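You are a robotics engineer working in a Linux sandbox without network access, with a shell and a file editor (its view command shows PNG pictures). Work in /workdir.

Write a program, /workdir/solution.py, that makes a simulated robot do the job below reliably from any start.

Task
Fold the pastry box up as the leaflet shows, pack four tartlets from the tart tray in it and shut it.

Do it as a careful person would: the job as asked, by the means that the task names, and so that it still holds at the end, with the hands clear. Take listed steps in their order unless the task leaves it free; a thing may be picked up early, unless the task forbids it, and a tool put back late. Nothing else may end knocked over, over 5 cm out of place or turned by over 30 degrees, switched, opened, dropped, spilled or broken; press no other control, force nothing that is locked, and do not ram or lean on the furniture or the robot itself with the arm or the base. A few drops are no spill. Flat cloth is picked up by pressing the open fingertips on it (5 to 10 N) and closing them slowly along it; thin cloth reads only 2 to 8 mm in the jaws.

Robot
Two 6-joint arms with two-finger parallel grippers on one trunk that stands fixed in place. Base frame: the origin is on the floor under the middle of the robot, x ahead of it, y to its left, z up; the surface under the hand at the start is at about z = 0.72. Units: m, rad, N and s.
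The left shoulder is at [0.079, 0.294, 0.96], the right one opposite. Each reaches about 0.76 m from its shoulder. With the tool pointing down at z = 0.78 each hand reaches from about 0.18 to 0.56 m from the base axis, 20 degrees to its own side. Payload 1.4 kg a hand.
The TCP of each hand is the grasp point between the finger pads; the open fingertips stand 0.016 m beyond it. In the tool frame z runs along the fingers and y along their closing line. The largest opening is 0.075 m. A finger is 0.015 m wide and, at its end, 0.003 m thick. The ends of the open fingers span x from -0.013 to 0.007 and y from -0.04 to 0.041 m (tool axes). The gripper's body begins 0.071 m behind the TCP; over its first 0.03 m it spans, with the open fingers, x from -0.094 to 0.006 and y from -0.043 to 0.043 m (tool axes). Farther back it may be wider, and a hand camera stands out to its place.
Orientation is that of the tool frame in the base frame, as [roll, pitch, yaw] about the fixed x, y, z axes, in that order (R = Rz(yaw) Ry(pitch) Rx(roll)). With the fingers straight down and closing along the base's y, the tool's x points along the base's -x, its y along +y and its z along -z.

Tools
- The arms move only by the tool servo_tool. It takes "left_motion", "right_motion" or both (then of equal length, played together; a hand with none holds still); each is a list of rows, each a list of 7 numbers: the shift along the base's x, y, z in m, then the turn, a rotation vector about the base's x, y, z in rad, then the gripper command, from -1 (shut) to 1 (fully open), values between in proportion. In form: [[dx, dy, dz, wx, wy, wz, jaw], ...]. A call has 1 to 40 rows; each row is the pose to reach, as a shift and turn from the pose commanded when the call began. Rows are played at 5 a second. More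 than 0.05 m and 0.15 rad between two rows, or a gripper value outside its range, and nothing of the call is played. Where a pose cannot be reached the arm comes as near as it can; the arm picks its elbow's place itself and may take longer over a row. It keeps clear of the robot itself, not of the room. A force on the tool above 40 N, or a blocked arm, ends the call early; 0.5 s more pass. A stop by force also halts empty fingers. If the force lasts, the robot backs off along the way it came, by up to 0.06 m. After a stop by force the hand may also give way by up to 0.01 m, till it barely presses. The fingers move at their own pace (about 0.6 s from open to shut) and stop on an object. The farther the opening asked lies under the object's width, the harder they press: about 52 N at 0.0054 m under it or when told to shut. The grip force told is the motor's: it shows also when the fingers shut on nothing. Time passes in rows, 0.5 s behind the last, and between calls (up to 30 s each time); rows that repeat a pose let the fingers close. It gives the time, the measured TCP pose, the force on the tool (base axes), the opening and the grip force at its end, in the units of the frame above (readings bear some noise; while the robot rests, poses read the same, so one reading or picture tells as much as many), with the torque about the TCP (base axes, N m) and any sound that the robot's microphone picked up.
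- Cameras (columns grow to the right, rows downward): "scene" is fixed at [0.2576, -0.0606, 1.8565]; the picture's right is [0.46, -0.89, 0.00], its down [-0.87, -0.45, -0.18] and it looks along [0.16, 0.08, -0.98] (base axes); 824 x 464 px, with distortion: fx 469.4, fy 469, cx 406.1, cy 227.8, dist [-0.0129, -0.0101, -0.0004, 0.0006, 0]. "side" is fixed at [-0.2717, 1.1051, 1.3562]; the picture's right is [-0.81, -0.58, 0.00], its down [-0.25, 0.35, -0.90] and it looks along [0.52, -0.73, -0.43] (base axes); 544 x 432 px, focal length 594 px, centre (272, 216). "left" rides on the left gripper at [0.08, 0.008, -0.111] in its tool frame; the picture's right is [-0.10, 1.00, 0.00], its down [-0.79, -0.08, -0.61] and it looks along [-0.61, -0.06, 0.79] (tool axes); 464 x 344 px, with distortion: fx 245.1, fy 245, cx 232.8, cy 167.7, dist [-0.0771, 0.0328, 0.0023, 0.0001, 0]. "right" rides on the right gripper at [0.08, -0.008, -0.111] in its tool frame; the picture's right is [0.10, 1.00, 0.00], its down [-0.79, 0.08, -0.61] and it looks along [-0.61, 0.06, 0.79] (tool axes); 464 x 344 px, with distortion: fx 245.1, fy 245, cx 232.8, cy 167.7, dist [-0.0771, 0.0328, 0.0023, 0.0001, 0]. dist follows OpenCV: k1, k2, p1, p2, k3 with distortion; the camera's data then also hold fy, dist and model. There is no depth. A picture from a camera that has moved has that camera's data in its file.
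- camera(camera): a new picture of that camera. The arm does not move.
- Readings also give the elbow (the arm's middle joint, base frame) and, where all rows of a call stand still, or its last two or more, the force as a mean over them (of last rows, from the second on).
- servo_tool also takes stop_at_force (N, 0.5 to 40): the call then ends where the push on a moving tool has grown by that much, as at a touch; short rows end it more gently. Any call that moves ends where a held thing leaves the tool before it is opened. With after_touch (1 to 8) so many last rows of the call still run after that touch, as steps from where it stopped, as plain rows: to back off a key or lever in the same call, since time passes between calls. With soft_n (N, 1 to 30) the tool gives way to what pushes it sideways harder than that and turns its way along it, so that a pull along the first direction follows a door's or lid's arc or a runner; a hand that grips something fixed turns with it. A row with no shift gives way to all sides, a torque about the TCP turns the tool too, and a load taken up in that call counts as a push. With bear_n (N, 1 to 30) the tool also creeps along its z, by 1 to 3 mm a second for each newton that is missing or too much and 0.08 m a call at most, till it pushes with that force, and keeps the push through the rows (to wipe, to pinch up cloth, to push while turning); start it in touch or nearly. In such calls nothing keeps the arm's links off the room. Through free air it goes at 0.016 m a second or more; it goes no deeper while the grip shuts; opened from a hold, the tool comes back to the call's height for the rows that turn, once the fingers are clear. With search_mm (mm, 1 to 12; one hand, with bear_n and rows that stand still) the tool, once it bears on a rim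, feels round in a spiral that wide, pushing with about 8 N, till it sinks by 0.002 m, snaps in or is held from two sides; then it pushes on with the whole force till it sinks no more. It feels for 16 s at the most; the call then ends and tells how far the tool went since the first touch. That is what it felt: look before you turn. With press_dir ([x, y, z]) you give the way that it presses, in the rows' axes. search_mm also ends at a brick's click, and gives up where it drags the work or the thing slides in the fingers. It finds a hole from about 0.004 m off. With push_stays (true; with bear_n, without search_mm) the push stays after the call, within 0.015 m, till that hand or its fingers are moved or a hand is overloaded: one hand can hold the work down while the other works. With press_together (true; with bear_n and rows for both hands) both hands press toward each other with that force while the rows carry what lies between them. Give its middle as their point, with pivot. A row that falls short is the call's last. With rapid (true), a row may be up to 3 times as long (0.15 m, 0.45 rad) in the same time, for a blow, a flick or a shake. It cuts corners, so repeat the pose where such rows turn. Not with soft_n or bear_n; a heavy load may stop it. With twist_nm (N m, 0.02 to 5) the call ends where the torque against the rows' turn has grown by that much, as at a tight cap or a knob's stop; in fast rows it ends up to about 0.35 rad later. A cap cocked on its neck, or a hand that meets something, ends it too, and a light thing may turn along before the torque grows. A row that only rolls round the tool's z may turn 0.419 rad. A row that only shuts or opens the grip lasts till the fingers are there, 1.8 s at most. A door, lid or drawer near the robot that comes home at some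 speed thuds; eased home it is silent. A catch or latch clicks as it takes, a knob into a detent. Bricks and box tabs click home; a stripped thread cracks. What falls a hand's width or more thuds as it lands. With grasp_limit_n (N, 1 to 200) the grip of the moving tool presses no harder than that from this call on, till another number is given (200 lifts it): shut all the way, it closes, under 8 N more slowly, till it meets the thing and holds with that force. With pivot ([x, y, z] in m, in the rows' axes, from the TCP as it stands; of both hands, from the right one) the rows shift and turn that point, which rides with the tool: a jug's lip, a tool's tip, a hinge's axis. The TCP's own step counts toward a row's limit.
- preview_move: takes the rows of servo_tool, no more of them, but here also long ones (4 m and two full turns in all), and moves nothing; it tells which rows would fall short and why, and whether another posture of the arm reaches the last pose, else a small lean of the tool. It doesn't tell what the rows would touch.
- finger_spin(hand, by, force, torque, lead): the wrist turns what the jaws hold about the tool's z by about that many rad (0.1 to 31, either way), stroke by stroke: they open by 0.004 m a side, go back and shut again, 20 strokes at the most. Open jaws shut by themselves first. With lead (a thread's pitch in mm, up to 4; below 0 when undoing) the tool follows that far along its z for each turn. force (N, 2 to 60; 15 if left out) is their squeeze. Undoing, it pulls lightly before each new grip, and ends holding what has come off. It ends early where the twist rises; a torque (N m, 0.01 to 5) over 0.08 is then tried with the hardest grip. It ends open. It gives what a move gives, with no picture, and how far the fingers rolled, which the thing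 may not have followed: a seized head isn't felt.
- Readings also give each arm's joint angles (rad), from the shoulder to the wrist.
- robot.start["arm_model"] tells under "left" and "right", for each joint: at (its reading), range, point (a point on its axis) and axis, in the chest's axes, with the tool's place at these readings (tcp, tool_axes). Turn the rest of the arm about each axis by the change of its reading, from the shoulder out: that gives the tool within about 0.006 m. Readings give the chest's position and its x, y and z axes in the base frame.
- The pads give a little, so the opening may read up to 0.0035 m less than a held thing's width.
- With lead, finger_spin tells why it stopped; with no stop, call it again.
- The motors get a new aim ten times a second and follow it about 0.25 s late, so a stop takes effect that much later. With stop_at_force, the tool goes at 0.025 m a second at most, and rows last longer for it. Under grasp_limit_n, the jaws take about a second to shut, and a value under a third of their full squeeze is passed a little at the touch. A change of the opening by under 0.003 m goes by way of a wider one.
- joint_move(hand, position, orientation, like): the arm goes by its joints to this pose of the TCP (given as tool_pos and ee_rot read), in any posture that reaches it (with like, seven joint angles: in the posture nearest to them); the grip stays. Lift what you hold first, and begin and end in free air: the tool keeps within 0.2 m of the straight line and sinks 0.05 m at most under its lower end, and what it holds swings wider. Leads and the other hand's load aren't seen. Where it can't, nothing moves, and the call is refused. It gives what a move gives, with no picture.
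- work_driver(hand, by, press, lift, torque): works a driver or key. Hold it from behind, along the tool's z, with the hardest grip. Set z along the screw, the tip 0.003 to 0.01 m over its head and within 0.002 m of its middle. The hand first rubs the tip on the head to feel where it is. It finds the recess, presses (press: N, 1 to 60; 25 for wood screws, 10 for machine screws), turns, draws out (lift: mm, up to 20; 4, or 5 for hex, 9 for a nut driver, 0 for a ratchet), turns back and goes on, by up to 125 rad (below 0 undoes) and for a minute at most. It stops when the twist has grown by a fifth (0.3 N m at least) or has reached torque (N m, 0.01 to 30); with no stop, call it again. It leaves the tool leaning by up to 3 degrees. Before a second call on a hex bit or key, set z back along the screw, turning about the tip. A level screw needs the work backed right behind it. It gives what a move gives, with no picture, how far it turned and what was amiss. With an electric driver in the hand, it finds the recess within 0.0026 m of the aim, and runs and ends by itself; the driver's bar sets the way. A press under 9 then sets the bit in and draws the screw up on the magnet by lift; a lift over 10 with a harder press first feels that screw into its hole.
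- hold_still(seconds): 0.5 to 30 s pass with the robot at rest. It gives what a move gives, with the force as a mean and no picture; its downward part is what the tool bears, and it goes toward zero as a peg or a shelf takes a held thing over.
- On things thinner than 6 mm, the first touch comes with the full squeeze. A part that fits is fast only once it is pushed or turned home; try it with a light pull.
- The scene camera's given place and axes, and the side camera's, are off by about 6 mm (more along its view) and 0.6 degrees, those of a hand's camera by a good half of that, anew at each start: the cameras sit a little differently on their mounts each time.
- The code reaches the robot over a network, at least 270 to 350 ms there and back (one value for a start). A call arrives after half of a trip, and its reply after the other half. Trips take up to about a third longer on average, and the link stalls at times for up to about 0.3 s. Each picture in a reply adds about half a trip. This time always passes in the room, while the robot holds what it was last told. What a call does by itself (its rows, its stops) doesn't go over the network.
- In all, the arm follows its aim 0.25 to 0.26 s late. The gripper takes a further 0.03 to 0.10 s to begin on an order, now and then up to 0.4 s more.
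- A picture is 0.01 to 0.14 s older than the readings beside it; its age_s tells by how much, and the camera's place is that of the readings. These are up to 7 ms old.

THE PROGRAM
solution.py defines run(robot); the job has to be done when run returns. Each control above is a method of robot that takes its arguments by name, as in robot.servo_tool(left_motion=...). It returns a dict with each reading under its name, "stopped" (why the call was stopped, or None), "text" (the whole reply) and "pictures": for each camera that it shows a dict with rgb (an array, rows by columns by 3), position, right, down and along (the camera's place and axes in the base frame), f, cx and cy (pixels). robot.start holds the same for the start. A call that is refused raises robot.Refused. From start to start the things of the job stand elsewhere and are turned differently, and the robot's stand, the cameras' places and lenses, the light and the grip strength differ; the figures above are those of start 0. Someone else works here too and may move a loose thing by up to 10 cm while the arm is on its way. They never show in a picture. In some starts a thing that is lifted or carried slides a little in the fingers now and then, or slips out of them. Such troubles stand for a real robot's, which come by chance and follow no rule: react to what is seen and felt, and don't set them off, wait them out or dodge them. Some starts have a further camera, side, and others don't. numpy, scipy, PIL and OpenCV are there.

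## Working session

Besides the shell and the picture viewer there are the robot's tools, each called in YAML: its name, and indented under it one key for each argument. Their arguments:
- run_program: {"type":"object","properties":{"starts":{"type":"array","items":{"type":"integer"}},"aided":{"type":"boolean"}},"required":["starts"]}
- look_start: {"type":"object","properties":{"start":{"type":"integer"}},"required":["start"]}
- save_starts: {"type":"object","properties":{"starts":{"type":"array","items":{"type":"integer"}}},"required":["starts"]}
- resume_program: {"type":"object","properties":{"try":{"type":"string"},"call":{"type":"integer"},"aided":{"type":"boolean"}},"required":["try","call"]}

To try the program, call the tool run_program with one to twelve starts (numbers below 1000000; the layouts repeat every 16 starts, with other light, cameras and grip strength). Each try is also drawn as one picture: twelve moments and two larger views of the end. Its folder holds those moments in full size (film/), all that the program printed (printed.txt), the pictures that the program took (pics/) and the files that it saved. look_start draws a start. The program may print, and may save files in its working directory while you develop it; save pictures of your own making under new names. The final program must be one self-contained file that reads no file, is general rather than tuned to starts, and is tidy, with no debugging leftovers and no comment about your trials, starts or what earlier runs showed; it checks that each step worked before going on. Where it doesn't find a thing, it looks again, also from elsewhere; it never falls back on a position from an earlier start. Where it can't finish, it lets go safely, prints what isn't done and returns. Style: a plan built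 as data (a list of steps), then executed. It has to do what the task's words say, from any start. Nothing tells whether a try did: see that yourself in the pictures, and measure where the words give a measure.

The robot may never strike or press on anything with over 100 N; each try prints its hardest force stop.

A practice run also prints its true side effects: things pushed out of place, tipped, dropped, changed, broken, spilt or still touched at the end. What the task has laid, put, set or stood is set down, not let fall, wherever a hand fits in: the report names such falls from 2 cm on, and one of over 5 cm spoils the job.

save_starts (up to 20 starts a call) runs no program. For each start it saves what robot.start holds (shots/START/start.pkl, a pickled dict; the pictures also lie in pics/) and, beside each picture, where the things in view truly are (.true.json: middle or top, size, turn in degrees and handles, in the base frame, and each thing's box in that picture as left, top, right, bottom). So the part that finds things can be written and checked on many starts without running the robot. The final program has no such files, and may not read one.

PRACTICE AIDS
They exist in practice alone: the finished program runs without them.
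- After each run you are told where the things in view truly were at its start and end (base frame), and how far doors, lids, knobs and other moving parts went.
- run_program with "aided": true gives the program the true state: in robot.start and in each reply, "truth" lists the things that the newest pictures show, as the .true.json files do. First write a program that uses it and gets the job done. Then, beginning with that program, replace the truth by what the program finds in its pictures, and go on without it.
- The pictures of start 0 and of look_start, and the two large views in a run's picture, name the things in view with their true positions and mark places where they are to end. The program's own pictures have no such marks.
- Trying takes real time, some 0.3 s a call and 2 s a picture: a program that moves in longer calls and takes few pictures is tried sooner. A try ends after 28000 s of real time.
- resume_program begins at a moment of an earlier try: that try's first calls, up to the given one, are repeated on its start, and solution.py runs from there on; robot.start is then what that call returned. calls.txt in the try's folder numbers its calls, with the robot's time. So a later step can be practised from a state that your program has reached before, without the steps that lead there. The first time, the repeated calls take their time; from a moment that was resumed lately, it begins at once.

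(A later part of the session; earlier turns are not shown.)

```bash
cd /workdir; sed -n 356,432p runs/107_start113/all.txt | cut -c1-200
```

```text
== step 20 pack [4] call 613 t1406 | box 4 -4 1 y-1 t0 RS91 LS89 RFE90 FW89 WT86 IW93 LW87 TUCK58 
choose right 180 38 15 slack 7
615 see 0.95 | box 2 -3 1 y-1 t0 RS91 LS89 RFE90 RBE86 LBE84 FW89 WT86 IW93 BW42 
618 propped | r -4.7 -97.4 -3.7 F 0 -1 14 w0.0 g43 | box 2 -3 1 y-1 t0 RS91 LS89 RFE90 RBE86 LBE84 FW89 WT86 IW93 BW42 
choose left 180 0 slack 16
620 see 0.79 | box 7 -6 1 y-1 t0 RS91 LS89 RFE90 LFE89 FW89 WT86 IW93 TUCK58 
623 pushed | l 0.9 20.5 65.2 F 0 -1 2 w0.0 g41 | r -1.6 -99.6 -3.5 F -1 -2 16 w0.0 g43 | box 7 -8 1 y-1 t0 RFE90 LFE89 FW89 WT86 IW93 BW90 LID68 RW88 TUCK58 
choose right 180 10 slack 16
626 see 0.98 RBE=80~1 LBE=78~2 LID=70~1 | box 7 -4 1 y-1 t0 RS91 RBE90 LBE90 WT86 IW93 BW90 LID68 RW88 LW87 TUCK58 
629 forked | l -0.3 26.2 61.1 F -1 -1 2 w0.0 g41 | r -1.2 -58.4 67.5 F -1 -1 1 w75.0 | box 7 -4 1 y-1 t0 LFE89 LBE90 FW89 WT86 IW93 BW90 LID72 RW88 LW87 TUCK58 
choose left 90 -37 0 slack 17
632 see 0.65 RBE=80~1 LBE=78~2 | box 6 -2 1 y-1 t0 RFE90 RBE90 LBE90 FW89 WT86 IW93 BW90 LID72 LW87 TUCK58 
637 propped | l -4.1 90.5 2.7 F -1 4 14 w69.7 | box 6 -10 1 y-1 t0 RFE90 RBE90 LBE90 FW89 WT86 IW93 BW90 LID70 LW87 TUCK59 
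638 see 0.87 RBE=80~1 LBE=78~2 LID=71~1 | box 7 -6 1 y-1 t0 RFE90 RBE90 LBE90 FW89 WT86 IW93 BW90 LID70 LW87 TUCK59 
639 touch -84 62 for -90 61 | r -1.9 -47.0 67.3 F -2 -3 1 w75.0 | box 7 -6 1 y-1 t0 RFE90 RBE89 LBE89 FW89 WT86 IW93 BW87 LID74 LW87 TUCK61 
640 raw -78 53 | box 7 -6 1 y-1 t0 RFE90 RBE89 LBE89 FW89 WT86 IW93 BW87 LID74 LW87 TUCK73 
640 aim -82 57 has -78 53 left 3 -4 1 | r -1.8 -41.9 62.1 F 2 1 0 w75.0 | box 7 -6 1 y-1 t0 RFE90 RBE89 LBE89 FW89 WT86 IW93 BW87 LID74 LW87 TUCK73 
641 raw -71 51 | box 7 -6 1 y-1 t0 RFE90 RBE89 LBE89 FW89 WT86 IW93 BW87 LID73 LW87 TUCK88 
645 aim -75 54 has -71 54 left 3 -4 1 | r -1.2 -35.0 63.1 F 2 0 0 w75.0 | box 7 -6 1 y-1 t0 RBE89 LBE89 FW89 WT86 IW93 BW87 LID72 RW88 LW87 TUCK87 
646 raw -69 80 | box 7 -6 1 y-1 t0 RBE89 LBE89 FW89 WT86 IW93 BW87 LID64 RW88 LW87 TUCK87 
649 aim -76 69 has -76 58 left 3 -4 1 | r -3.0 -38.8 56.2 F 2 1 0 w75.0 | box 7 -5 1 y-1 t0 RFE90 RBE89 LBE89 FW89 WT86 IW93 BW89 LID82 LW87 TUCK60 
650 raw -67 56 | box 5 -5 1 y-2 t0 RFE90 RBE89 LBE89 FW89 WT86 IW93 BW88 LID85 LW87 TUCK56 
650 aim -71 61 has -67 56 left 3 -4 1 | r -6.2 -30.0 60.4 F 2 -3 2 w75.0 | box 5 -5 1 y-2 t0 RFE90 RBE89 LBE89 FW89 WT86 IW93 BW88 LID85 LW87 TUCK56 
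651 raw -68 47 | box 5 -5 1 y-2 t0 RFE90 RBE89 LBE89 FW89 WT86 IW93 BW88 LID89 LW87 TUCK31 
655 aim -73 37 has -69 45 left 3 -4 1 | r -0.1 -32.8 54.4 F -1 -6 4 w75.0 | box 5 -5 1 y-2 t0 RFE90 RBE89 LBE89 FW89 WT86 IW93 BW88 LID89 RW88 TUCK27 
656 raw -80 44 | box 5 -5 1 y-2 t0 RFE90 RBE90 LBE90 FW89 WT86 IW93 BW90 LID87 LW87 TUCK37 
656 aim -83 38 has -80 44 left 3 -4 1 | r 0.5 -44.0 53.8 F 2 -0 0 w75.0 | box 5 -5 1 y-2 t0 RFE90 RBE90 LBE90 FW89 WT86 IW93 BW90 LID87 LW87 TUCK37 
657 raw -88 47 | box 5 -4 1 y-2 t0 RFE90 RBE89 LBE89 FW89 WT86 IW93 BW89 LID86 LW87 TUCK45 
660 aim -85 49 has -87 47 left 3 -4 1 | r -4.0 -49.8 45.0 F -4 -5 2 w74.9 | box 5 -4 1 y-2 t0 RFE90 RBE89 LBE89 FW89 WT86 IW93 BW88 LID88 LW87 TUCK38 
661 raw -87 48 | box 5 -4 1 y-2 t0 RFE90 RBE89 LBE89 FW89 WT86 IW93 BW88 LID88 LW87 TUCK38 
664 aim -88 45 has -87 47 left 3 -4 1 | r -3.2 -49.8 44.0 F 1 -1 6 w74.8 | box 5 -4 1 y-2 t0 RFE90 RBE89 LBE89 FW89 WT86 IW93 BW88 LID89 LW87 TUCK30 
choose right 10 slack 20
669 see 0.89 BW=69~3 LID=68~3 TUCK=43~2 | box 4 -8 1 y-1 t0 RS91 LS88 RFE90 FW89 WT86 IW93 LID64 RW88 LW87 TUCK46 
  !! 670 shut the lid failed: the box does not look shut
Try 1 to shut the lid failed: the box does not look shut.
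672 found 0.97 scene 379 68 0 | box 3 -1 1 y-1 t0 LBE85 LID53 LW87 TUCK46 
choose left 10 slack 18
674 see 0.91 | box 6 -1 1 y-1 t0 RS91 LS88 WT86 IW93 LID53 RW88 LW87 TUCK46 
choose right 180 38 15 slack 8
677 see 0.87 | box 4 -5 1 y-2 t0 RS91 LS88 RFE90 LFE89 FW89 WT86 IW93 LW87 TUCK46 
680 propped | r -2.7 -99.4 -3.1 F -1 -1 16 w0.1 g40 | box 4 -5 1 y-2 t0 RS91 LS88 RFE90 LFE89 RBE87 LBE85 FW89 WT86 IW93 
choose left 180 0 slack 27
682 see 1.00 | box 6 -3 1 y-1 t0 RS91 LS88 RFE90 FW89 WT86 IW93 LID53 RW88 TUCK46 
686 pushed | l 5.5 -14.0 126.7 F -1 1 20 w0.0 g42 | r -0.4 -97.4 -3.3 F -0 -1 15 w0.1 g40 | box 9 -13 1 y-0 t0 LS91 RFE90 FW89 WT86 IW93 LID65 RW88 LW88 TUCK46 
choose right 180 0 slack 6
689 see 0.87 LBE=78~2 LID=70~1 | box 6 -10 1 y-0 t0 RS92 LS92 RBE89 LBE89 WT86 BW82 LID79 RW90 LW90 TUCK46 
691 forked | l -6.1 26.3 60.2 F -0 -0 1 w0.0 g42 | r -0.9 -62.3 71.3 F -2 -2 -0 w74.7 | box 6 -10 1 y-0 t0 RBE89 LBE89 FW89 WT86 IW93 BW82 LID79 RW90 LW90 TUCK46 
choose left 90 -37 0 slack 17
694 see 0.72 LBE=77~2 | box 4 -8 1 y-1 t0 RFE90 RBE89 LBE89 FW89 WT86 IW93 BW82 LID79 RW90 TUCK46 
699 propped | l -2.6 92.2 2.1 F -1 2 16 w69.5 | box 5 -16 1 y-1 t0 RFE90 RBE89 LBE89 FW89 WT86 IW93 BW84 LID76 LW90 TUCK49 
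700 see 0.82 LBE=77~1 LID=70~1 | box 4 -12 1 y-1 t0 RFE90 RBE89 LBE89 FW89 WT86 IW93 BW84 LID76 LW90 TUCK49 
701 touch -85 66 for -93 66 | r -1.7 -47.7 70.2 F -2 -2 0 w74.8 | box 6 -9 1 y-0 t0 RFE90 RBE89 LBE89 FW89 WT86 IW93 BW82 LID78 LW90 TUCK52 
702 raw -78 50 | box 6 -8 1 y-0 t0 RFE90 RBE89 LBE89 FW89 WT86 IW93 BW82 LID80 LW90 TUCK71 
702 aim -82 57 has -78 50 left 2 -6 2 | r -2.0 -41.5 59.9 F 4 1 -0 w74.8 | box 6 -8 1 y-0 t0 RFE90 RBE89 LBE89 FW89 WT86 IW93 BW82 LID80 LW90 TUCK71 
703 raw -72 51 | box 5 -8 2 y-1 t0 RFE90 RBE89 LBE89 FW89 WT86 IW93 BW82 LID78 LW90 TUCK82 
707 aim -75 54 has -73 54 left 2 -6 2 | r -0.8 -36.8 63.0 F 1 -0 1 w74.9 | box 5 -9 1 y-1 t0 RBE89 LBE89 FW89 WT86 IW93 BW82 LID77 RW90 LW90 TUCK80 
708 raw -67 84 | box 6 -10 1 y-0 t0 RBE89 LBE89 FW89 WT86 IW93 BW81 LID66 RW90 LW90 TUCK79 
711 aim -76 69 has -64 91 left 2 -6 2 | r -1.0 -26.2 90.0 F 3 -1 13 w74.9 | box 6 -10 1 y-0 t0 RBE89 LBE89 FW89 WT86 IW93 BW80 LID65 RW90 LW90 TUCK79 
712 raw -45 59 | box 5 -10 1 y-1 t0 RBE89 LBE89 FW89 WT86 IW93 BW79 LID72 RW90 LW90 TUCK119 
712 aim -71 61 has -45 59 left 2 -6 2 | r -2.4 -8.3 66.0 F -3 -6 1 w74.8 | box 5 -10 1 y-1 t0 RBE89 LBE89 FW89 WT86 IW93 BW79 LID72 RW90 LW90 TUCK119 
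713 raw -33 47 | box 5 -11 1 y-1 t0 RS92 RBE89 LBE89 WT86 IW93 BW78 LID68 RW90 LW90 TUCK100 
717 aim -73 37 has -33 56 left 2 -6 2 | r 1.0 2.8 66.8 F -1 -3 4 w74.8 | box 7 -13 1 y-0 t0 RS92 LS92 RBE89 LBE89 WT86 BW75 LID65 RW90 LW89 TUCK93 
718 raw -59 50 | box 6 -29 1 y-0 t0 RS92 RBE89 LBE89 WT86 IW93 BW84 LID60 RW90 LW90 TUCK92 
718 aim -83 38 has -59 50 left 2 -6 2 | r 2.6 -24.1 63.1 F 2 4 3 w74.8 g2 | box 6 -29 1 y-0 t0 RS92 RBE89 LBE89 WT86 IW93 BW84 LID60 RW90 LW90 TUCK92 
719 raw -46 68 | box 6 -29 1 y-0 t0 RS92 LS92 RBE89 LBE89 WT86 BW68 LID66 RW90 LW89 TUCK92 
722 aim -85 49 has -39 76 left 2 -6 2 | r 0.6 -1.7 78.0 F -1 1 13 w74.8 | box 6 -30 1 y-0 t0 RS92 LS92 RBE88 LBE88 WT86 BW60 LID68 RW89 LW89 TUCK92 
723 raw -38 77 | box 6 -30 1 y-0 t0 RS92 LS92 RBE88 LBE88 WT86 BW60 LID68 RW89 LW89 TUCK92 
726 aim -88 45 has -38 73 left 2 -6 2 | r 0.5 -1.0 76.0 F -1 2 13 w74.8 | box 6 -30 1 y-0 t0 RS92 LS92 RBE89 LBE89 WT86 BW60 LID68 RW89 LW89 TUCK91 
choose right 10 slack 22
731 see 0.66 LBE=77~1 BW=52~2 LID=66~2 TUCK=43~4 | box 2 -11 1 y-1 t0 RS92 LS92 RBE88 LBE88 WT86 BW60 LID58 RW89 LW88 TUCK60 
  !! 731 shut the lid failed: the box does not look shut
Try 2 to shut the lid failed: the box does not look shut.
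733 found 0.93 scene 382 -25 6 | box 2 4 1 y-0 t0  
choose left 20 slack 17
735 see 0.95 TUCK=44~3 | box 3 5 1 y-1 t0 RS92 LS92 WT86 IW93 LID54 RW89 LW88 TUCK59 
choose right 0 0 1 slack 18
  !! tray moved -2 -62
```

```bash
cd /workdir; grep -n "def " steps.py | head -100; ls runs/107_start113/pics | tail -70 | tr '\n' ' '
```

```text
23:def kept(peak):
28:def other(hand):
32:def as_leg(leg):
36:def grip(frames, panel, point, back, flip):
44:def touch(frames, panel, pose, points, gap=0.0):
66:    def move(self, speed=150, **paths):
73:    def frames(self, **angles):
76:    def holder_gap(self, hand, pose):
82:    def slack(self, hand, path, least=-np.inf):
97:    def choose(self, path, options, enough=6, gap=None, place=None):
123:    def travel(self, hand, pose, jaw=None, over=80.0, alone=True):
129:        def raised(T):
132:        def in_range(T):
135:        def posed(q):
138:        def clear(q):
157:    def park(self, hand):
161:    def in_box(self, pose):
164:    def inspect(self, hand, *guesses):
187:    def locate(self, *guesses):
205:    def find_things(self):
215:    def calibrate(self, hand):
222:            def path(lean, nearer):
239:    def off_tray(self, place, room=8, way=(0, 1, 0)):
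248:    def slide(self, place):
256:    def place_blank(self, place):
262:    def drag(self, place):
264:        def way():
267:        def path(hand, lean):
282:    def carry(self, hand, place):
288:    def clearance(self, hand, pose, frames, names=NAMES):
293:    def bearing(self, hand, at):
298:    def leaning(self, hand, at, heading, lean, aside=0.0):
303:    def hinge(self, name, along=0.0):
309:    def hover(self, hand, at, height):
311:        def path(lean):
317:    def survey(self, hand, at, *guesses):
323:    def pinch_up(self, ear, speed=60, squeeze=16, top=48):
327:        def leg(x, z, lean, jaw, press, heading, pitch):
348:    def by_ear(self, ear, angle, flip, skew, bent=58):
354:    def clamp_ear(self, hand, ear, pose):
362:    def release(self, hand):
366:    def turn_round(self, ear, place):
370:        def places(turned, aside):
373:        def held(bent, *how):
376:        def path(turned, aside, *how):
391:    def lever_up(self, side, ear, place, then):
395:        def stroke(start, sweep, *how):
398:        def options(start, hands, flips):
425:    def raise_side(self, side, ear, place, then):
435:    def holds(self, hand):
439:    def check_hold(self, hand):
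446:    def bend(self, name, peaks, firsts, depth, seconds, place=None):
452:        def held(angle, flip, pitch, along):
456:        def path(peak, first, *how):
491:    def hold(self, hand, at, force=14):
497:        def path(heading, lean, aside):
510:    def hold_front(self, place, hand="right"):
512:        def path(x, pitch, flip):
540:    def let_go(self):
547:    def sweep(self, hand, name, place, options, peak, force, seconds, gap):
552:        def path(*how):
553:            def pressing(angle):
557:            def above(leg):
577:    def fold_ear(self, hand, ear, goal):
580:        def place(angle, gap, heading, lean):
585:        def gap(legs):
592:    def tip_over(self, wall, place):
597:        def tipped(angle):
600:        def path(peak, side, flip, pitch, y):
607:        def gap(hand, peak, *how):
629:    def curl_front(self, place):
634:        def at(x, pitch):
637:        def held(angle, wall, x, pitch, flip):
640:        def turning(peak, ahead):
645:        def path(peak, ahead, *how):
652:        def gap(hand, peak, ahead, *how):
697:    def roll_front(self, place):
708:    def lock_front(self, hand):
710:        def leg(y, z, lean, jaw, push, heading, pitch):
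714:        def behind(angle):
719:        def stages(*how):
746:    def fingertip(self, hand):
749:    def follow(self, hand, legs, limit):
754:    def tip_inner_wall(self, hand, leg):
779:    def squeeze_home(self, hand, leg):
793:    def turn_flap(self, name, panel, grips, peaks, aheads=(0,), lifts=((0, 0),), hand="left"):
795:        def shape(angle, lift):
798:        def held(angle, lift, x, y, back, flip):
801:        def path(peak, ahead, first, last, *how):
808:        def gap(_, peak, ahead, first, last, *how):
835:    def height(self):
838:    def raise_lid(self, place):
843:    def fold_wing(self, wing, place):
853:    def fold_tuck(self, place):
858:    def bring_to_tray(self, place):
862:    def tartlets(self, camera):
868:    def count_tartlets(self, hand="right"):
881:    def pack(self, count):
893:    def pack_one(self, depth, hand="right"):
895:        def held(at, height, tilt, turned):
712_right.json 712_right.png 726_right.json 726_right.png 727_right.json 727_right.png 729_scene.json 729_scene.png 731_left.json 731_left.png 734_right.json 734_right.png 739_left.json 739_left.png 746_right.json 746_right.png 751_left.json 751_left.png 757_right.json 757_right.png 764_right.json 764_right.png 775_right.json 775_right.png 789_right.json 789_right.png 791_scene.json 791_scene.png 793_left.json 793_left.png 796_right.json 796_right.png 810_right.json 810_right.png 816_left.json 816_left.png 824_right.json 824_right.png 831_left.json 831_left.png 839_right.json 839_right.png 846_right.json 846_right.png 856_right.json 856_right.png 870_right.json 870_right.png 872_scene.json 872_scene.png 874_left.json 874_left.png 877_right.json 877_right.png 889_right.json 889_right.png 894_left.json 894_left.png 901_right.json 901_right.png 908_left.json 908_left.png 915_right.json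 915_right.png 922_right.json 922_right.png 933_right.json 933_right.png 947_right.json 947_right.png 
```

```bash
cd /workdir; sed -n 930,1165p steps.py
```

```text
            if near is None or np.linalg.norm(near - at) > 45:
                return False
            dbg(self, f"tart {f0(near)} was {f0(at)} true {true_tart(self, near)}", hand, pt=PADS)  # DEV
            at, moved = near, np.linalg.norm(near - at)
            if moved < 12:
                break
            self.move(**{hand: [held(at, 66, tilt, pick)] * 2})
        self.move(100, **{hand: [held(at, 42, tilt, pick)]})
        self.settle(hand)
        self.move(50, **{hand: [held(at, depth, tilt, pick)] * 2})
        dbg(self, "around", hand)  # DEV
        self.move(50, **{hand: [(held(at, depth, tilt, pick), 0)] * 8}, grasp_limit_n=6)
        dbg(self, f"gripped {true_tart(self, at)}", hand)  # DEV
        down = held(slot, 19, lean, put)
        for speed, legs in ((100, [held(at, 72, tilt, pick), held(slot, 80, lean, put)]),
                            (50, [down] + [Leg(down, None, (0, 0, -1))] * 2)):
            if carries():
                self.move(speed, **{hand: legs})
            if carries():
                self.settle(hand)
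            dbg(self, f"over {true_tart(self, slot)}", hand)  # DEV
        if not carries():
            self.move(60, **{hand: [(self.pose(hand), 60), shift(z=50) @ self.pose(hand)]})
            return False
        self.move(50, **{hand: [(down, 64)] * 4 + [held(slot, 75, lean, put)]})
        dbg(self, f"left {true_tart(self, slot)}", hand)  # DEV
        return True

    def lid_at(self, angle, **angles):
        """The panels with the lid pushed on to an angle from the table: the back wall yields first."""
        wall = np.interp(angle, [min(self.angle("BW+LID"), 105), 110], [self.belief["BW"], 90])
        return self.frames(BW=wall, LID=angle - wall, **angles)

    def prop(self, hand, y, jaw, stances, push=0.0):
        """Set the fingertips on the table before a wall, as a stop for the box."""
        def path(heading, lean, aside):
            pose, out = turn(y=-aside) @ turn(x=lean) @ tool([0, 0, 0], heading), np.sign(y)
            points = apply(pose, np.r_[finger_points(1, jaw), finger_points(-1, jaw)])
            low = points[points[:, 2] < 38 + points[:, 2].min()]
            pose = shift(0, y - out * (out * low[:, 1]).min(), -low[:, 2].min()) @ pose
            return [(shift(0, 12 * out, 60) @ pose, jaw), shift(0, 9 * out, 6) @ pose, Leg(shift(z=4) @ pose, jaw, (0, push / 2, 0)),
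                    Leg(pose, jaw, (0, push / 2, -14)), Leg(pose, jaw, (0, push, -14))]

        def gap(_, *how):
            return min(self.clearance(hand, path(*how)[3].pose, self.lid_at(angle)) for angle in (130, 145, 160)) - 5
        _, *how = self.choose(path, [(hand, *stance) for stance in stances], gap=gap)
        self.travel(hand, *path(*how)[0])
        self.inspect(hand)
        self.move(80, **{hand: path(*how)[1:3]})
        self.settle(hand)
        self.move(50, **{hand: path(*how)[3:]})
        self.holder = hand
        dbg(self, "propped", hand)  # DEV

    def lower_lid(self, hand="left"):
        """Push the lid over from behind with shut fingers, and keep it nearly shut."""
        def leg(angle, gap, heading, pitch):
            frames = self.lid_at(angle)
            lid, along = frames[NAMES.index("LID")], np.interp(angle, [115, 150], [145, 72])
            pose = shift(*apply(lid, (0, 123.5 + along, 0))) @ turn(x=-40) @ tool([0, 0, 0], heading, 0, pitch)
            return Leg(touch(frames, "LID", pose, SHUT_FINGERS, gap), 0, min(1, (angle - start) / 40) * 130 / along * lid[:3, 2])

        def path(*how):
            behind = leg(start, 12, *how)
            return [behind.pose @ shift(z=-45), behind, *(leg(angle, 0, *how) for angle in np.linspace(start, 160, 12))]
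        start = min(self.angle("BW+LID"), 150)
        _, *how = self.choose(path, [(hand, heading, pitch) for pitch in (0, 10, -10, 20, -20, 30, -30) for heading in (180, 0)], 4)
        self.travel(hand, path(*how)[0], 0)
        self.inspect(hand)
        self.move(70, **{hand: path(*how)[1:]})
        self.settle(hand, within=2)
        dbg(self, "pushed", *HANDS)  # DEV
        self.belief.expect("BW", 90, 2)
        self.belief.expect("LID", 70, 5)

    def fork(self, lift, ahead, below, clear, push, heading, pitch):
        """The leg for two open fingers: one lies on the lid, which stands open by lift, and the other hangs over its front.

        The front fingertip is ahead of the flap's crease and below the lid's face; the hand is rolled by clear to
        lift the other finger off, and it pushes along the lid and into it.
        """
        lid, tip = self.frames(BW=90, LID=90 - lift)[NAMES.index("LID")], finger(-1 if heading == 180 else 1, 75, -1.5)
        lean = np.degrees(np.arcsin(below / 75)) + clear - lift
        return Leg(shift(*apply(lid, (0, 286 + ahead, below))) @ turn(x=lean) @ tool([0, 0, 0], heading, 0, pitch, tip), 75,
                   lid[:3, :3] @ (0, -push[0], push[1]), tip)

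    def before_flap(self, gap, force, *how):
        bend = self.belief["TUCK"]
        return self.fork(17, 29 * cos(bend) - 2 + 1.1 * gap, 29 * sin(bend) + 7.5, 0, (force, 1), *how)

    def take_lid(self, hand="right"):
        """Take the lid over with open fingers: one lies on it, the other stands before its flap. Returns the hand's stance."""
        def path(*how):
            on = self.before_flap(5, 0, *how)
            return [shift(0, -4, 35) @ on.pose, on]
        self.holder = None
        _, *how = self.choose(lambda *how: path(*how) + [self.fork(*row, *how) for row in TUCKING], [
            (hand, heading, pitch) for heading in (180, 0) for pitch in (0, 10, -10, 20, -20, 30, -30)], 4)
        self.holder = other(hand)
        pose = self.goal[hand].pose
        self.move(80, **{hand: [pose, shift(0, -25, 50) @ pose]})
        self.travel(hand, path(*how)[0], 75)
        self.inspect(hand, {"LID": 70})
        self.move(50, **{hand: path(*how)})
        self.settle(hand)
        dbg(self, "forked", *HANDS)  # DEV
        pose, self.holder = self.goal[other(hand)].pose, hand
        self.move(80, **{other(hand): [pose @ shift(z=-50)]})
        return how

    def tuck_in(self, how, hand="right"):
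        """Bend the lid's flap in, steer it behind the front wall and press the lid down."""
        self.inspect(hand, {"LID": 73})
        self.move(40, **{hand: [self.before_flap(-1, 2, *how)]})
        dbg(self, f"touch {f0(apply(self.pose(hand), self.goal[hand].point)[1:])} for {f0(apply(self.goal[hand].pose, self.goal[hand].point)[1:])}", hand)  # DEV
        for k, row in enumerate(TUCKING):
            leg = self.fork(*row, *how)
            self.move(50, **{hand: [leg]})
            dbg(self, f"raw {f0(apply(self.pose(hand), leg.point)[1:])}")  # DEV
            if k not in (0, 3, 5):
                self.settle(hand, within=1.5, limit=5 if k in (2, 7) else 10)
            if k in (2, 4, 7):
                self.trim[hand] *= 0
            if k in (1, 4): self.view(hand)  # DEV
            dbg(self, f"aim {f0(apply(leg.pose, leg.point)[1:])} has {f0(apply(self.pose(hand), leg.point)[1:])} left {f0(self.lag('left')[:3])}", hand)  # DEV
        self.holder, prop = None, self.goal[other(hand)].pose
        self.move(60, **{hand: [leg.pose, shift(0, -15, 80) @ leg.pose], other(hand): [prop, shift(0, 30, 70) @ prop]})

    def shut(self):
        self.prop("right", -90, 0, [(heading, lean, aside) for aside in (0, 15) for lean in (45, 38, 52) for heading in (180, 150, 210)])
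        self.lower_lid()
        how = self.take_lid()
        self.prop("left", 82, 70, [(90, -37, 0), (90, -34, 0)], -3)
        self.tuck_in(how)
        self.belief.expect("LID", 66, 10)
        self.park("left")
        self.wait(8)
        self.hover("right", (0, -60), 150)
        if self.inspect("right", *LIDS) < 0.8 or any(abs(at).max() < 85 for at in self.tartlets("right")):
            raise Failed("the box does not look shut")

    def angle(self, creases):
        """The sum of the angles of creases, given as "A+B"."""
        return sum(self.belief[name] for name in creases.split("+"))

    def put_back(self):
        """Take the box back to where it is meant to be, if it has been moved."""
        if self.target is None or self.holder or self.angle("BW+LID") > 120:
            return
        off = self.belief["box"] - self.target
        if self.clicks and (np.hypot(*off[:2]) > 35 or abs(off[2]) > 15):
            self.hold_front(self.target)
            self.let_go()
        elif np.hypot(*off[:2]) > 35:
            self.slide(self.target)

    def do(self, step):
        """Try a step till its creases have their angles; after a failed try the box is searched for anew."""
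        def reached():
            return all(self.angle(creases) >= least for creases, least in step.goal.items())
        for attempt in range(step.tries):
            self.relocated = attempt > 0
            try:
                if self.relocated:
                    for name in {name for creases in step.goal for name in creases.split("+")}:
                        self.belief.loosen(name, 15)
                    self.belief.loosen("BW", self.belief["BW"] / 4)
                    self.locate(*step.guesses)
                    self.survey("left", (0, 0))
                    if step.goal and reached():
                        return
                self.put_back()
                step.action(self, *step.arguments)
                if reached():
                    return
                reason = "the fold did not stay"
            except (Failed, self.robot.Refused) as failure:
                reason = str(failure)
            print("  !!", self.robot.n, step.name, "failed:", reason[:100])  # DEV
            print(f"Try {attempt + 1} to {step.name} failed: {reason}.")
        raise Failed(reason)

    def clear_hands(self):
        self.let_go()
        for hand in HANDS:
            try:
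                self.park(hand)
            except (Failed, self.robot.Refused) as failure:
                print(f"The {hand} hand is not back at its place: {failure}")


# ------------------------------------------------------------------ the plan
# A goal gives the least angles that creases must have after the step; guesses are shapes that a failed try may leave.
# A place is the box's x, y and turn.

Step = namedtuple("Step", "name action arguments goal guesses tries", defaults=((), {}, (), 4))
PLAN = [
    Step("find the blank and the tray", Job.find_things),
    Step("learn how the left arm is off", Job.calibrate, ["left"]),
    Step("slide the blank between the arms", Job.place_blank, [(380, 175)]),
    Step("learn how the right arm is off", Job.calibrate, ["right"]),
    Step("raise the right side", Job.raise_side, ["RS", "RBE", (385, 175, 10), (385, 175, -5)], {"RS": 38}),
    Step("raise the left side", Job.raise_side, ["LS", "LBE", (385, 175, -5), (385, 165, 0)], {"LS": 38}),
    Step("set the right side upright", Job.bend, ["RS", (147, 144, 141, 138), (76, 84), 14, 12], {"RS": 70}),
    Step("set the left side upright", Job.bend, ["LS", (147, 144, 141, 138), (76, 84), 14, 12, (385, 165, 0)], {"LS": 70}),
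    Step("fold the left back ear in", Job.fold_ear, ["left", "LBE", 80], {"LBE": 60}),
    Step("fold the right back ear in", Job.fold_ear, ["left", "RBE", 80], {"RBE": 60}),
    Step("fold the left front ear in", Job.fold_ear, ["right", "LFE", 78], {"LFE": 58}),
    Step("fold the right front ear in", Job.fold_ear, ["right", "RFE", 76], {"RFE": 58}),
    Step("raise the front wall", Job.tip_over, ["FW", (385, 165, -14)], {"FW": 12}),
    Step("roll the inner wall over the ears and lock it", Job.roll_front, [(385, 165, -14)]),
    Step("raise the back wall", Job.tip_over, ["BW", (370, 170, 4)], {"BW": 15}),
    Step("raise the lid", Job.raise_lid, [(385, 175, 20)], {"BW": 30}),
    Step("fold the right wing in", Job.fold_wing, ["RW", (385, 175, 20)], {"RW": 76}),
    Step("fold the left wing in", Job.fold_wing, ["LW", (418, 175, 3)], {"LW": 76}),
    Step("fold the lid's flap in", Job.fold_tuck, [(418, 175, 3)], {"TUCK": 45}),
    Step("bring the box to the tray", Job.bring_to_tray, [(385, 80, 0)]),
    Step("pack four tartlets", Job.pack, [4]),
    Step("shut the lid", Job.shut, [], {"BW": 78, "BW+LID": 174}, LIDS),
]


def run(robot):
    job = Job(robot)
    job = begin(robot, Job)  # DEV
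    for k, step in enumerate(PLAN):
        if not job.step <= k <= job.last: continue  # DEV
        try:
            job.do(step)
        except Failed as failure:
            print(f"Could not {step.name}: {failure}. Not done: " + "; ".join(step.name for step in PLAN[k:]) + ".")
            break
        finished(job, k, step)  # DEV
    job.clear_hands()
```

```bash
cd /workdir; sed -n 232,287p steps.py; sed -n 432,450p runs/107_start113/all.txt | cut -c1-200; ls runs/107_start113/pics | grep png | tail -50 | tr '\n' ' '; cat sheet.py
```

```text
        share, after = before.find_box(self.view("scene"))
        dbg(self, f"after {share:.2f} {f0(after['box'] - before['box'])}")  # DEV
        if self.mock: return  # DEV
        if np.median(shares) < 0.6 or (share >= 0.7 and np.linalg.norm((after.box() - before.box())[:2, 3]) > 10):
            self.belief = before
            raise Failed("the blank did not lie still")

    def off_tray(self, place, room=8, way=(0, 1, 0)):
        """A place for the box, shifted one way till the box leaves some room to the tray."""
        place = np.array(place) + [self.outward * (self.belief["LS"] < 30), 0, 0]
        rim = on_panels(self.frames(), RIM_PANEL, RIM_POINT)
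        for far in range(0, 120, 4):
            if beyond(TRAY, apply(inverse(self.tray) @ standing(*place + far * np.array(way)), rim)).min() > room:
                break
        return place + far * np.array(way)

    def slide(self, place):
        """Drag the box to a place; it keeps its turn. Returns whether it got there."""
        self.target = place
        for _ in range(4):
            if np.hypot(*(self.belief["box"] - place)[:2]) >= 25:
                self.drag(place)
        return np.hypot(*(self.belief["box"] - place)[:2]) < 25

    def place_blank(self, place):
        """Slide the blank to a place; one whose lid points the wrong way needs more room."""
        yaw = self.belief["box"][2]
        if not self.slide(self.off_tray((place[0], place[1] + 60 * (cos(yaw) < 0), yaw))):
            raise Failed("the blank does not slide")

    def drag(self, place):
        """Slide the box toward a place with two fingertips pressed on its bottom."""
        def way():
            return self.in_box(standing(*place))[:3, 3]

        def path(hand, lean):
            start = self.leaning(hand, [0, 15, 2], 180 - self.belief["box"][2], lean)
            press, along = np.array([0, 0, -7]), way() / max(30, np.linalg.norm(way()))
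            return [shift(z=12) @ start, start, (start, None, press)] + [
                (shift(*part * way()) @ start, None, press + 3 * along) for part in (0.1, 0.5, 1)]
        hand, *how = self.choose(path, [(hand, hand, lean) for hand in HANDS for lean in (0, 10, 20, 30)])
        self.travel(hand, shift(z=50) @ path(*how)[0], 70)
        self.inspect(hand)
        self.move(60, **{hand: path(*how)})
        dbg(self, "dragged", hand)  # DEV
        moved = self.belief.box()[:2, :2] @ (self.pose(hand) - path(*how)[1])[:2, 3]
        self.move(100, **{hand: [self.pose(hand), shift(z=70) @ self.pose(hand)]})
        self.belief.expect("box", self.belief["box"] + [*0.9 * moved, 0], [15, 15, 8])
        self.inspect(hand)

    def carry(self, hand, place):
        """Take the box, which a hand is clamping, to a place on the table."""
        self.target = place
        self.belief.expect("box", place, [6, 6, 4])
        self.move(90, **{hand: [self.goal[hand]] * 2})

  !! tray moved -2 -62
738 see 0.61 TUCK=44~3 | box -1 -7 1 y-2 t0 RS92 LS92 RFE90 LFE90 FW89 WT86 IW93 LID54 TUCK59 
742 clamped | r 4.3 -84.2 31.7 F -0 1 -0 w8.9 g23 | box -1 -8 1 y-2 t0 RS92 LS92 RFE90 LFE90 RBE88 FW89 WT86 IW93 LID54 
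749 holding | r 3.7 -85.3 29.9 F 2 0 13 w8.8 g23 | box 3 -12 1 y0 t0 RS92 LS92 RFE90 LFE90 RBE88 FW91 WT88 IW93 LID54 
choose right 180 38 15 slack 8
752 see 0.81 TUCK=44~2 | box 2 -6 1 y-1 t0 RS92 LS92 RFE90 LFE90 FW89 WT88 IW91 LID54 TUCK59 
756 propped | r -4.9 -97.8 -2.3 F 0 -0 16 w0.0 g43 | box 2 -6 1 y-1 t0 RS92 LS92 RFE90 LFE90 RBE88 LBE88 FW89 WT88 IW91 
choose left 180 0 slack 27
758 see 0.82 TUCK=47~2 | box 1 -2 1 y-0 t0 RS92 LS92 RFE90 FW89 WT88 IW91 LID54 RW89 TUCK59 
762 pushed | l 4.4 -12.7 137.2 F -1 4 26 w0.0 g44 | r -4.2 -94.5 -2.6 F -2 -1 15 w0.0 g43 | box 2 -12 1 y-0 t0 RS92 LS87 RFE90 FW89 WT74 IW105 LID62 RW89 LW64 TUCK59 
choose right 180 10 slack 18
764 short -5 24 2 4 0 2 q 38 39 83 49 85 43 want 40 39 81 49 88 43 | r 3.7 -90.8 103.1 F -0 -6 -1 w74.5 | box 2 -12 1 y-0 t0 RS92 RFE90 FW90 WT74 IW105 BW79 LID58 RW89 LW61 TUCK94 
766 see 0.51 BW=89~2 LID=77~4 LW=86~0 TUCK=47~2 | box 2 -15 1 y-1 t0 RS92 RFE90 FW90 WT74 IW105 BW80 LID58 RW89 LW60 TUCK116 
770 forked | l -6.1 25.2 65.4 F 0 1 3 w0.0 g44 | r 1.7 -51.8 75.5 F -1 -2 -0 w74.8 | box -7 58 1 y-5 t0 RS92 LS87 RFE90 FW90 WT74 IW105 LID84 RW89 LW5 TUCK65 
choose left 90 -37 0 slack 17
773 see 0.35 LBE=77~1 TUCK=47~2 | box -7 59 1 y-5 t0 RFE90 RBE89 LBE89 FW90 WT74 IW105 BW84 LID77 RW89 TUCK64 
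  !! 778 stopped in row 7 (left hand): the force on the tool passed its limit at 40 N (the readings
779 propped | l 8.3 60.5 49.7 F -1 1 4 w70.1 | box -0 28 1 y-5 t0 RS92 RFE90 RBE90 FW89 WT80 IW99 BW89 LID85 RW89 TUCK36 
780 see 0.28 LID=73~15 TUCK=47~2 | box -0 28 1 y-5 t0 RS92 RFE90 RBE89 FW89 WT80 IW99 BW89 LID85 RW89 TUCK36 
625_right.png 642_right.png 644_scene.png 646_right.png 648_right.png 662_right.png 664_scene.png 666_right.png 668_right.png 671_right.png 676_left.png 682_right.png 688_left.png 694_right.png 701_right.png 712_right.png 726_right.png 727_right.png 729_scene.png 731_left.png 734_right.png 739_left.png 746_right.png 751_left.png 757_right.png 764_right.png 775_right.png 789_right.png 791_scene.png 793_left.png 796_right.png 810_right.png 816_left.png 824_right.png 831_left.png 839_right.png 846_right.png 856_right.png 870_right.png 872_scene.png 874_left.png 877_right.png 889_right.png 894_left.png 901_right.png 908_left.png 915_right.png 922_right.png 933_right.png 947_right.png """sheet.py RUNDIR FIRST LAST COLS SCALE [cams] -> v/a.png"""
import sys,glob,cv2,numpy as np,os
d,a,b,cols,sc=sys.argv[1],int(sys.argv[2]),int(sys.argv[3]),int(sys.argv[4]),float(sys.argv[5]); cams=sys.argv[6].split(',') if len(sys.argv)>6 else None
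ims=[]
for f in sorted(glob.glob(f'runs/{d}/pics/*.png')):
    n,c=os.path.basename(f)[:-4].split('_')
    if a<=int(n)<=b and (not cams or c in cams):
        im=cv2.imread(f); im=(255*np.clip(im/np.percentile(im,99.5),0,1)**0.8).astype(np.uint8)
        im=cv2.resize(im,(int(464*sc),int(344*sc)),interpolation=cv2.INTER_AREA); cv2.putText(im,n+c[0],(3,14),0,0.5,(0,255,255),1); ims.append(im)
ims+=[ims[0]*0]*(-len(ims)%cols)
cv2.imwrite('v/a.png',np.vstack([np.hstack(ims[i:i+cols]) for i in range(0,len(ims),cols)])); print(len(ims))
```

```bash
cd /workdir; python3 sheet.py 107_start113 612 734 5 0.75; grep -n "TUCKING" -A10 steps.py | head -30; for s in 112 114 115 117; do grep -A45 "step 20" runs/107_start$s/all.txt | grep -E "aim|touch" | cut -c1-190; echo; done
```

```text
25
13:TUCKING = [(20, 2, 42, 0, (2.5, 1)), (20, -5.5, 42, 0, (3, 1)), (16, 2, 17, 0, (3.1, 5)), (14, -4, 18, 6, (8, 0.5)),
14-           (5.5, -4, 18, 6, (8, 1)), (5.5, 6, 18, 6, (0, 0.5)), (4, 9, 3, 0, (0, 4)), (0, 12, -5, 0, (0, 5))]
15-SPAN = 33  # the opening at which one finger is behind the front wall and the other well on the inner wall
16-LOCKED = {"RS": 88, "LS": 88, "RFE": 89, "LFE": 89, "FW": 89, "WT": 82, "IW": 97}
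17-UNLOCKED = [[dict(zip(("FW", "WT", "IW"), angles)) for angles in guesses]
18-            for guesses in ([(54, 50, 15), (54, 50, 55), (50, 25, 30)], [(50, 20, 15), (50, 5, 0), (25, 55, 0)])]
19-LIDS = [dict(zip(("BW", "LID", "TUCK"), angles)) for angles in [(87, 93, 85), (85, 78, 30), (78, 64, 55), (52, 51, 55)]]
20-SHUT_FINGERS = np.r_[finger_points(1, 0), finger_points(-1, 0)]
21-
22-
23-def kept(peak):
--
1026:        _, *how = self.choose(lambda *how: path(*how) + [self.fork(*row, *how) for row in TUCKING], [
1027-            (hand, heading, pitch) for heading in (180, 0) for pitch in (0, 10, -10, 20, -20, 30, -30)], 4)
1028-        self.holder = other(hand)
1029-        pose = self.goal[hand].pose
1030-        self.move(80, **{hand: [pose, shift(0, -25, 50) @ pose]})
1031-        self.travel(hand, path(*how)[0], 75)
1032-        self.inspect(hand, {"LID": 70})
1033-        self.move(50, **{hand: path(*how)})
1034-        self.settle(hand)
1035-        dbg(self, "forked", *HANDS)  # DEV
1036-        pose, self.holder = self.goal[other(hand)].pose, hand
--
1045:        for k, row in enumerate(TUCKING):
1046-            leg = self.fork(*row, *how)
1047-            self.move(50, **{hand: [leg]})
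1048-            dbg(self, f"raw {f0(apply(self.pose(hand), leg.point)[1:])}")  # DEV
1049-            if k not in (0, 3, 5):
1050-                self.settle(hand, within=1.5, limit=5 if k in (2, 7) else 10)
489 touch -91 60 for -89 60 | r -4.2 -53.4 65.6 F -2 -4 2 w75.1 | box -7 -1 1 y0 t0 RFE90 LFE89 RBE90 LBE90 FW89 WT81 IW98 BW90 LID75 TUCK71 
490 aim -82 57 has -85 50 left 3 -3 0 | r -3.7 -48.3 58.5 F 1 0 0 w75.1 | box -7 -1 1 y0 t0 RFE90 LFE89 RBE90 LBE90 FW89 WT81 IW98 BW90 LID77 TUCK84 
495 aim -75 54 has -75 52 left 3 -3 0 | r -3.1 -38.5 60.1 F -1 -3 1 w75.1 | box -7 -1 1 y0 t0 LFE89 RBE90 LBE90 FW89 WT81 IW98 BW90 LID76 LW89 TUCK104 
499 aim -76 69 has -74 74 left 3 -3 0 | r -3.1 -36.3 71.7 F -1 -4 10 w75.1 | box -7 -1 1 y0 t0 RBE90 LBE90 FW89 WT81 IW98 BW90 LID72 RW88 LW89 TUCK104 
500 aim -71 61 has -74 56 left 3 -3 0 | r -3.1 -36.2 59.0 F 1 -6 2 w75.1 | box -7 -1 1 y0 t0 LFE89 RBE90 LBE90 FW89 WT81 IW98 BW90 LID80 LW89 TUCK104 
505 aim -73 37 has -74 38 left 3 -3 0 | r -3.4 -37.1 47.1 F -2 -11 5 w75.1 | box -7 -1 1 y0 t0 RFE90 LFE89 RBE90 LBE90 FW89 WT82 IW97 BW90 LID86 TUCK108 
506 aim -83 38 has -83 39 left 3 -3 0 | r -2.0 -46.2 48.4 F 1 4 0 w75.0 | box -8 -5 1 y0 t0 RFE90 LFE89 RBE89 LBE89 FW89 WT82 IW97 BW85 LID90 TUCK96 
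510 aim -85 49 has -86 47 left 3 -3 0 | r -2.2 -48.6 45.3 F -1 -1 3 w75.0 | box -8 -7 1 y1 t0 RFE90 LFE89 RBE89 LBE90 FW89 WT82 IW97 BW86 LID95 TUCK84 
514 aim -88 45 has -86 46 left 3 -3 0 | r -2.1 -48.9 43.6 F 1 1 6 w75.0 | box -8 -7 1 y1 t0 RFE90 LFE90 RBE89 LBE90 FW89 WT82 IW97 BW86 LID96 TUCK83 

486 touch -91 61 for -89 60 | r -3.9 -53.7 66.5 F -1 -5 1 w74.8 | box -17 -1 1 y-0 t0 RFE90 LFE89 RBE90 LBE90 FW89 WT82 IW97 BW90 LID73 TUCK66 
487 aim -82 57 has -80 50 left -5 -3 0 | r -4.5 -43.9 58.9 F 1 1 -1 w74.8 | box -18 -1 1 y-0 t0 RFE90 LFE89 RBE90 LBE90 FW89 WT82 IW97 BW90 LID75 TUCK89 
492 aim -75 54 has -74 54 left -5 -3 0 | r -3.6 -37.9 62.7 F -1 -3 0 w74.8 | box -18 -1 1 y-0 t0 LFE89 RBE90 LBE90 FW89 WT82 IW97 BW90 LID73 LW88 TUCK101 
496 aim -76 69 has -75 68 left -5 -3 0 | r -1.1 -37.9 65.9 F 0 -1 5 w74.8 | box -17 -1 1 y-0 t0 RBE90 LBE90 FW89 WT82 IW97 BW90 LID76 RW89 LW88 TUCK100 
497 aim -71 61 has -73 55 left -5 -3 0 | r -2.7 -36.1 57.9 F 1 -4 1 w74.8 | box -18 -1 1 y-0 t0 RFE90 LFE89 RBE90 LBE90 FW89 WT82 IW97 BW90 LID80 TUCK102 
502 aim -73 37 has -73 37 left -5 -3 0 | r -3.3 -37.1 46.2 F -3 -12 4 w74.8 | box -18 -1 1 y-0 t0 RFE90 LFE89 RBE90 LBE90 FW89 WT82 IW97 BW90 LID87 TUCK106 
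503 aim -83 38 has -82 38 left -5 -3 0 | r -2.5 -45.1 46.7 F -2 -2 1 w74.8 | box -18 -5 1 y-0 t0 RFE90 LFE89 RBE89 LBE89 FW89 WT82 IW97 BW85 LID91 TUCK91 
506 aim -85 49 has -85 48 left -5 -3 0 | r -1.5 -47.5 46.4 F -1 -2 2 w74.8 | box -17 -7 1 y-0 t0 RFE90 LFE89 RBE89 LBE89 FW89 WT82 IW97 BW86 LID93 TUCK86 
510 aim -88 45 has -86 44 left -5 -3 0 | r -0.9 -48.3 41.1 F -0 -1 2 w74.8 | box -17 -7 1 y-0 t0 RFE90 LFE90 RBE89 LBE90 FW89 WT82 IW97 BW86 LID96 TUCK83 

474 touch -91 63 for -90 60 | r -3.8 -53.7 67.8 F 2 -0 0 w75.0 | box -2 -10 1 y-1 t0 RFE89 LFE89 RBE90 LBE90 FW89 WT85 IW94 BW91 LID73 TUCK64 
475 aim -82 57 has -81 52 left -3 -3 2 | r -4.8 -44.7 60.1 F -0 -2 0 w75.0 | box -3 -10 1 y-1 t0 RFE89 LFE89 RBE90 LBE90 FW89 WT85 IW94 BW90 LID75 TUCK88 
480 aim -75 54 has -75 53 left -3 -3 2 | r -3.7 -38.2 61.7 F -2 -3 1 w75.0 | box -3 -10 1 y-1 t0 LFE89 RBE90 LBE90 FW89 WT85 IW94 BW90 LID73 LW87 TUCK101 
484 aim -76 69 has -75 69 left -3 -3 2 | r -0.2 -37.2 66.6 F 2 -3 5 w75.0 | box -2 -10 1 y-1 t0 RBE90 LBE90 FW89 WT85 IW94 BW90 LID75 RW88 LW87 TUCK98 
485 aim -71 61 has -74 53 left -3 -3 2 | r -2.6 -36.4 56.1 F -1 -8 2 w75.0 | box -3 -10 1 y-2 t0 RFE89 LFE89 RBE90 LBE90 FW89 WT85 IW94 BW90 LID81 TUCK101 
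490 aim -73 37 has -73 38 left -3 -3 2 | r -3.6 -36.9 46.9 F -2 -9 4 w75.0 | box -3 -10 1 y-2 t0 RFE89 LFE89 RBE90 LBE90 FW89 WT86 IW93 BW90 LID86 TUCK105 
491 aim -83 38 has -82 39 left -3 -3 2 | r -2.0 -46.0 48.0 F 3 3 0 w74.9 | box -4 -13 1 y-2 t0 RFE89 LFE89 RBE89 LBE89 FW89 WT86 IW93 BW85 LID91 TUCK89 
493 aim -85 49 has -85 48 left -3 -3 2 | r -1.6 -47.6 46.5 F -1 -1 2 w74.9 | box -3 -17 1 y-2 t0 RFE89 LFE89 RBE89 LBE89 FW89 WT86 IW93 BW86 LID93 TUCK86 
497 aim -88 45 has -86 45 left -3 -3 2 | r -1.3 -48.4 42.2 F 1 2 4 w75.0 | box -3 -17 1 y-2 t0 RFE89 LFE89 RBE90 LBE90 FW89 WT86 IW93 BW86 LID96 TUCK84 

492 touch -89 64 for -91 62 | r -4.6 -52.2 69.0 F -2 -3 2 w74.7 | box 6 -4 1 y-1 t0 RFE89 LFE89 RBE90 LBE90 FW89 WT85 IW94 BW90 LID73 TUCK70 
493 aim -82 57 has -80 51 left -0 -1 0 | r -4.2 -44.0 60.1 F 1 -0 -0 w75.1 | box 6 -4 1 y-1 t0 RFE89 LFE89 RBE90 LBE90 FW89 WT85 IW94 BW90 LID76 TUCK92 
498 aim -75 54 has -73 54 left -0 -1 0 | r -0.5 -36.4 63.3 F 2 -0 2 w75.1 | box 7 -5 1 y-1 t0 RBE90 LBE90 FW89 WT85 IW94 BW90 LID72 RW89 LW88 TUCK101 
502 aim -76 69 has -74 71 left -0 -2 0 | r 0.0 -36.5 69.1 F -1 -4 8 w75.2 | box 7 -5 1 y-1 t0 RBE90 LBE90 FW89 WT85 IW94 BW90 LID74 RW89 LW88 TUCK103 
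503 aim -71 61 has -73 54 left -0 -2 0 | r -1.2 -36.0 57.5 F 1 -6 1 w75.2 g2 | box 6 -4 1 y-2 t0 RFE89 LFE89 RBE90 LBE90 FW89 WT85 IW94 BW90 LID80 TUCK103 
505 aim -73 37 has -73 38 left -0 -2 0 | r -1.5 -36.5 46.6 F 4 -3 2 w75.2 g2 | box 6 -4 1 y-2 t0 RFE89 LFE89 RBE90 LBE90 FW89 WT86 IW93 BW90 LID86 TUCK106 
506 aim -83 38 has -82 38 left -0 -2 0 | r -0.9 -45.9 46.3 F -2 1 0 w74.7 | box 6 -7 1 y-2 t0 RFE89 LFE89 RBE89 LBE89 FW89 WT86 IW93 BW85 LID90 TUCK94 
510 aim -85 49 has -86 47 left -0 -2 0 | r -2.5 -48.6 45.3 F 3 1 2 w74.8 | box 5 -12 1 y-1 t0 RFE89 LFE89 RBE89 LBE89 FW89 WT86 IW93 BW86 LID94 TUCK85 
512 aim -88 45 has -87 45 left -0 -2 0 | r -2.3 -50.1 42.3 F -3 -4 5 w74.6 | box 5 -12 1 y-1 t0 RFE89 LFE89 RBE90 LBE90 FW89 WT86 IW93 BW86 LID96 TUCK84 
```

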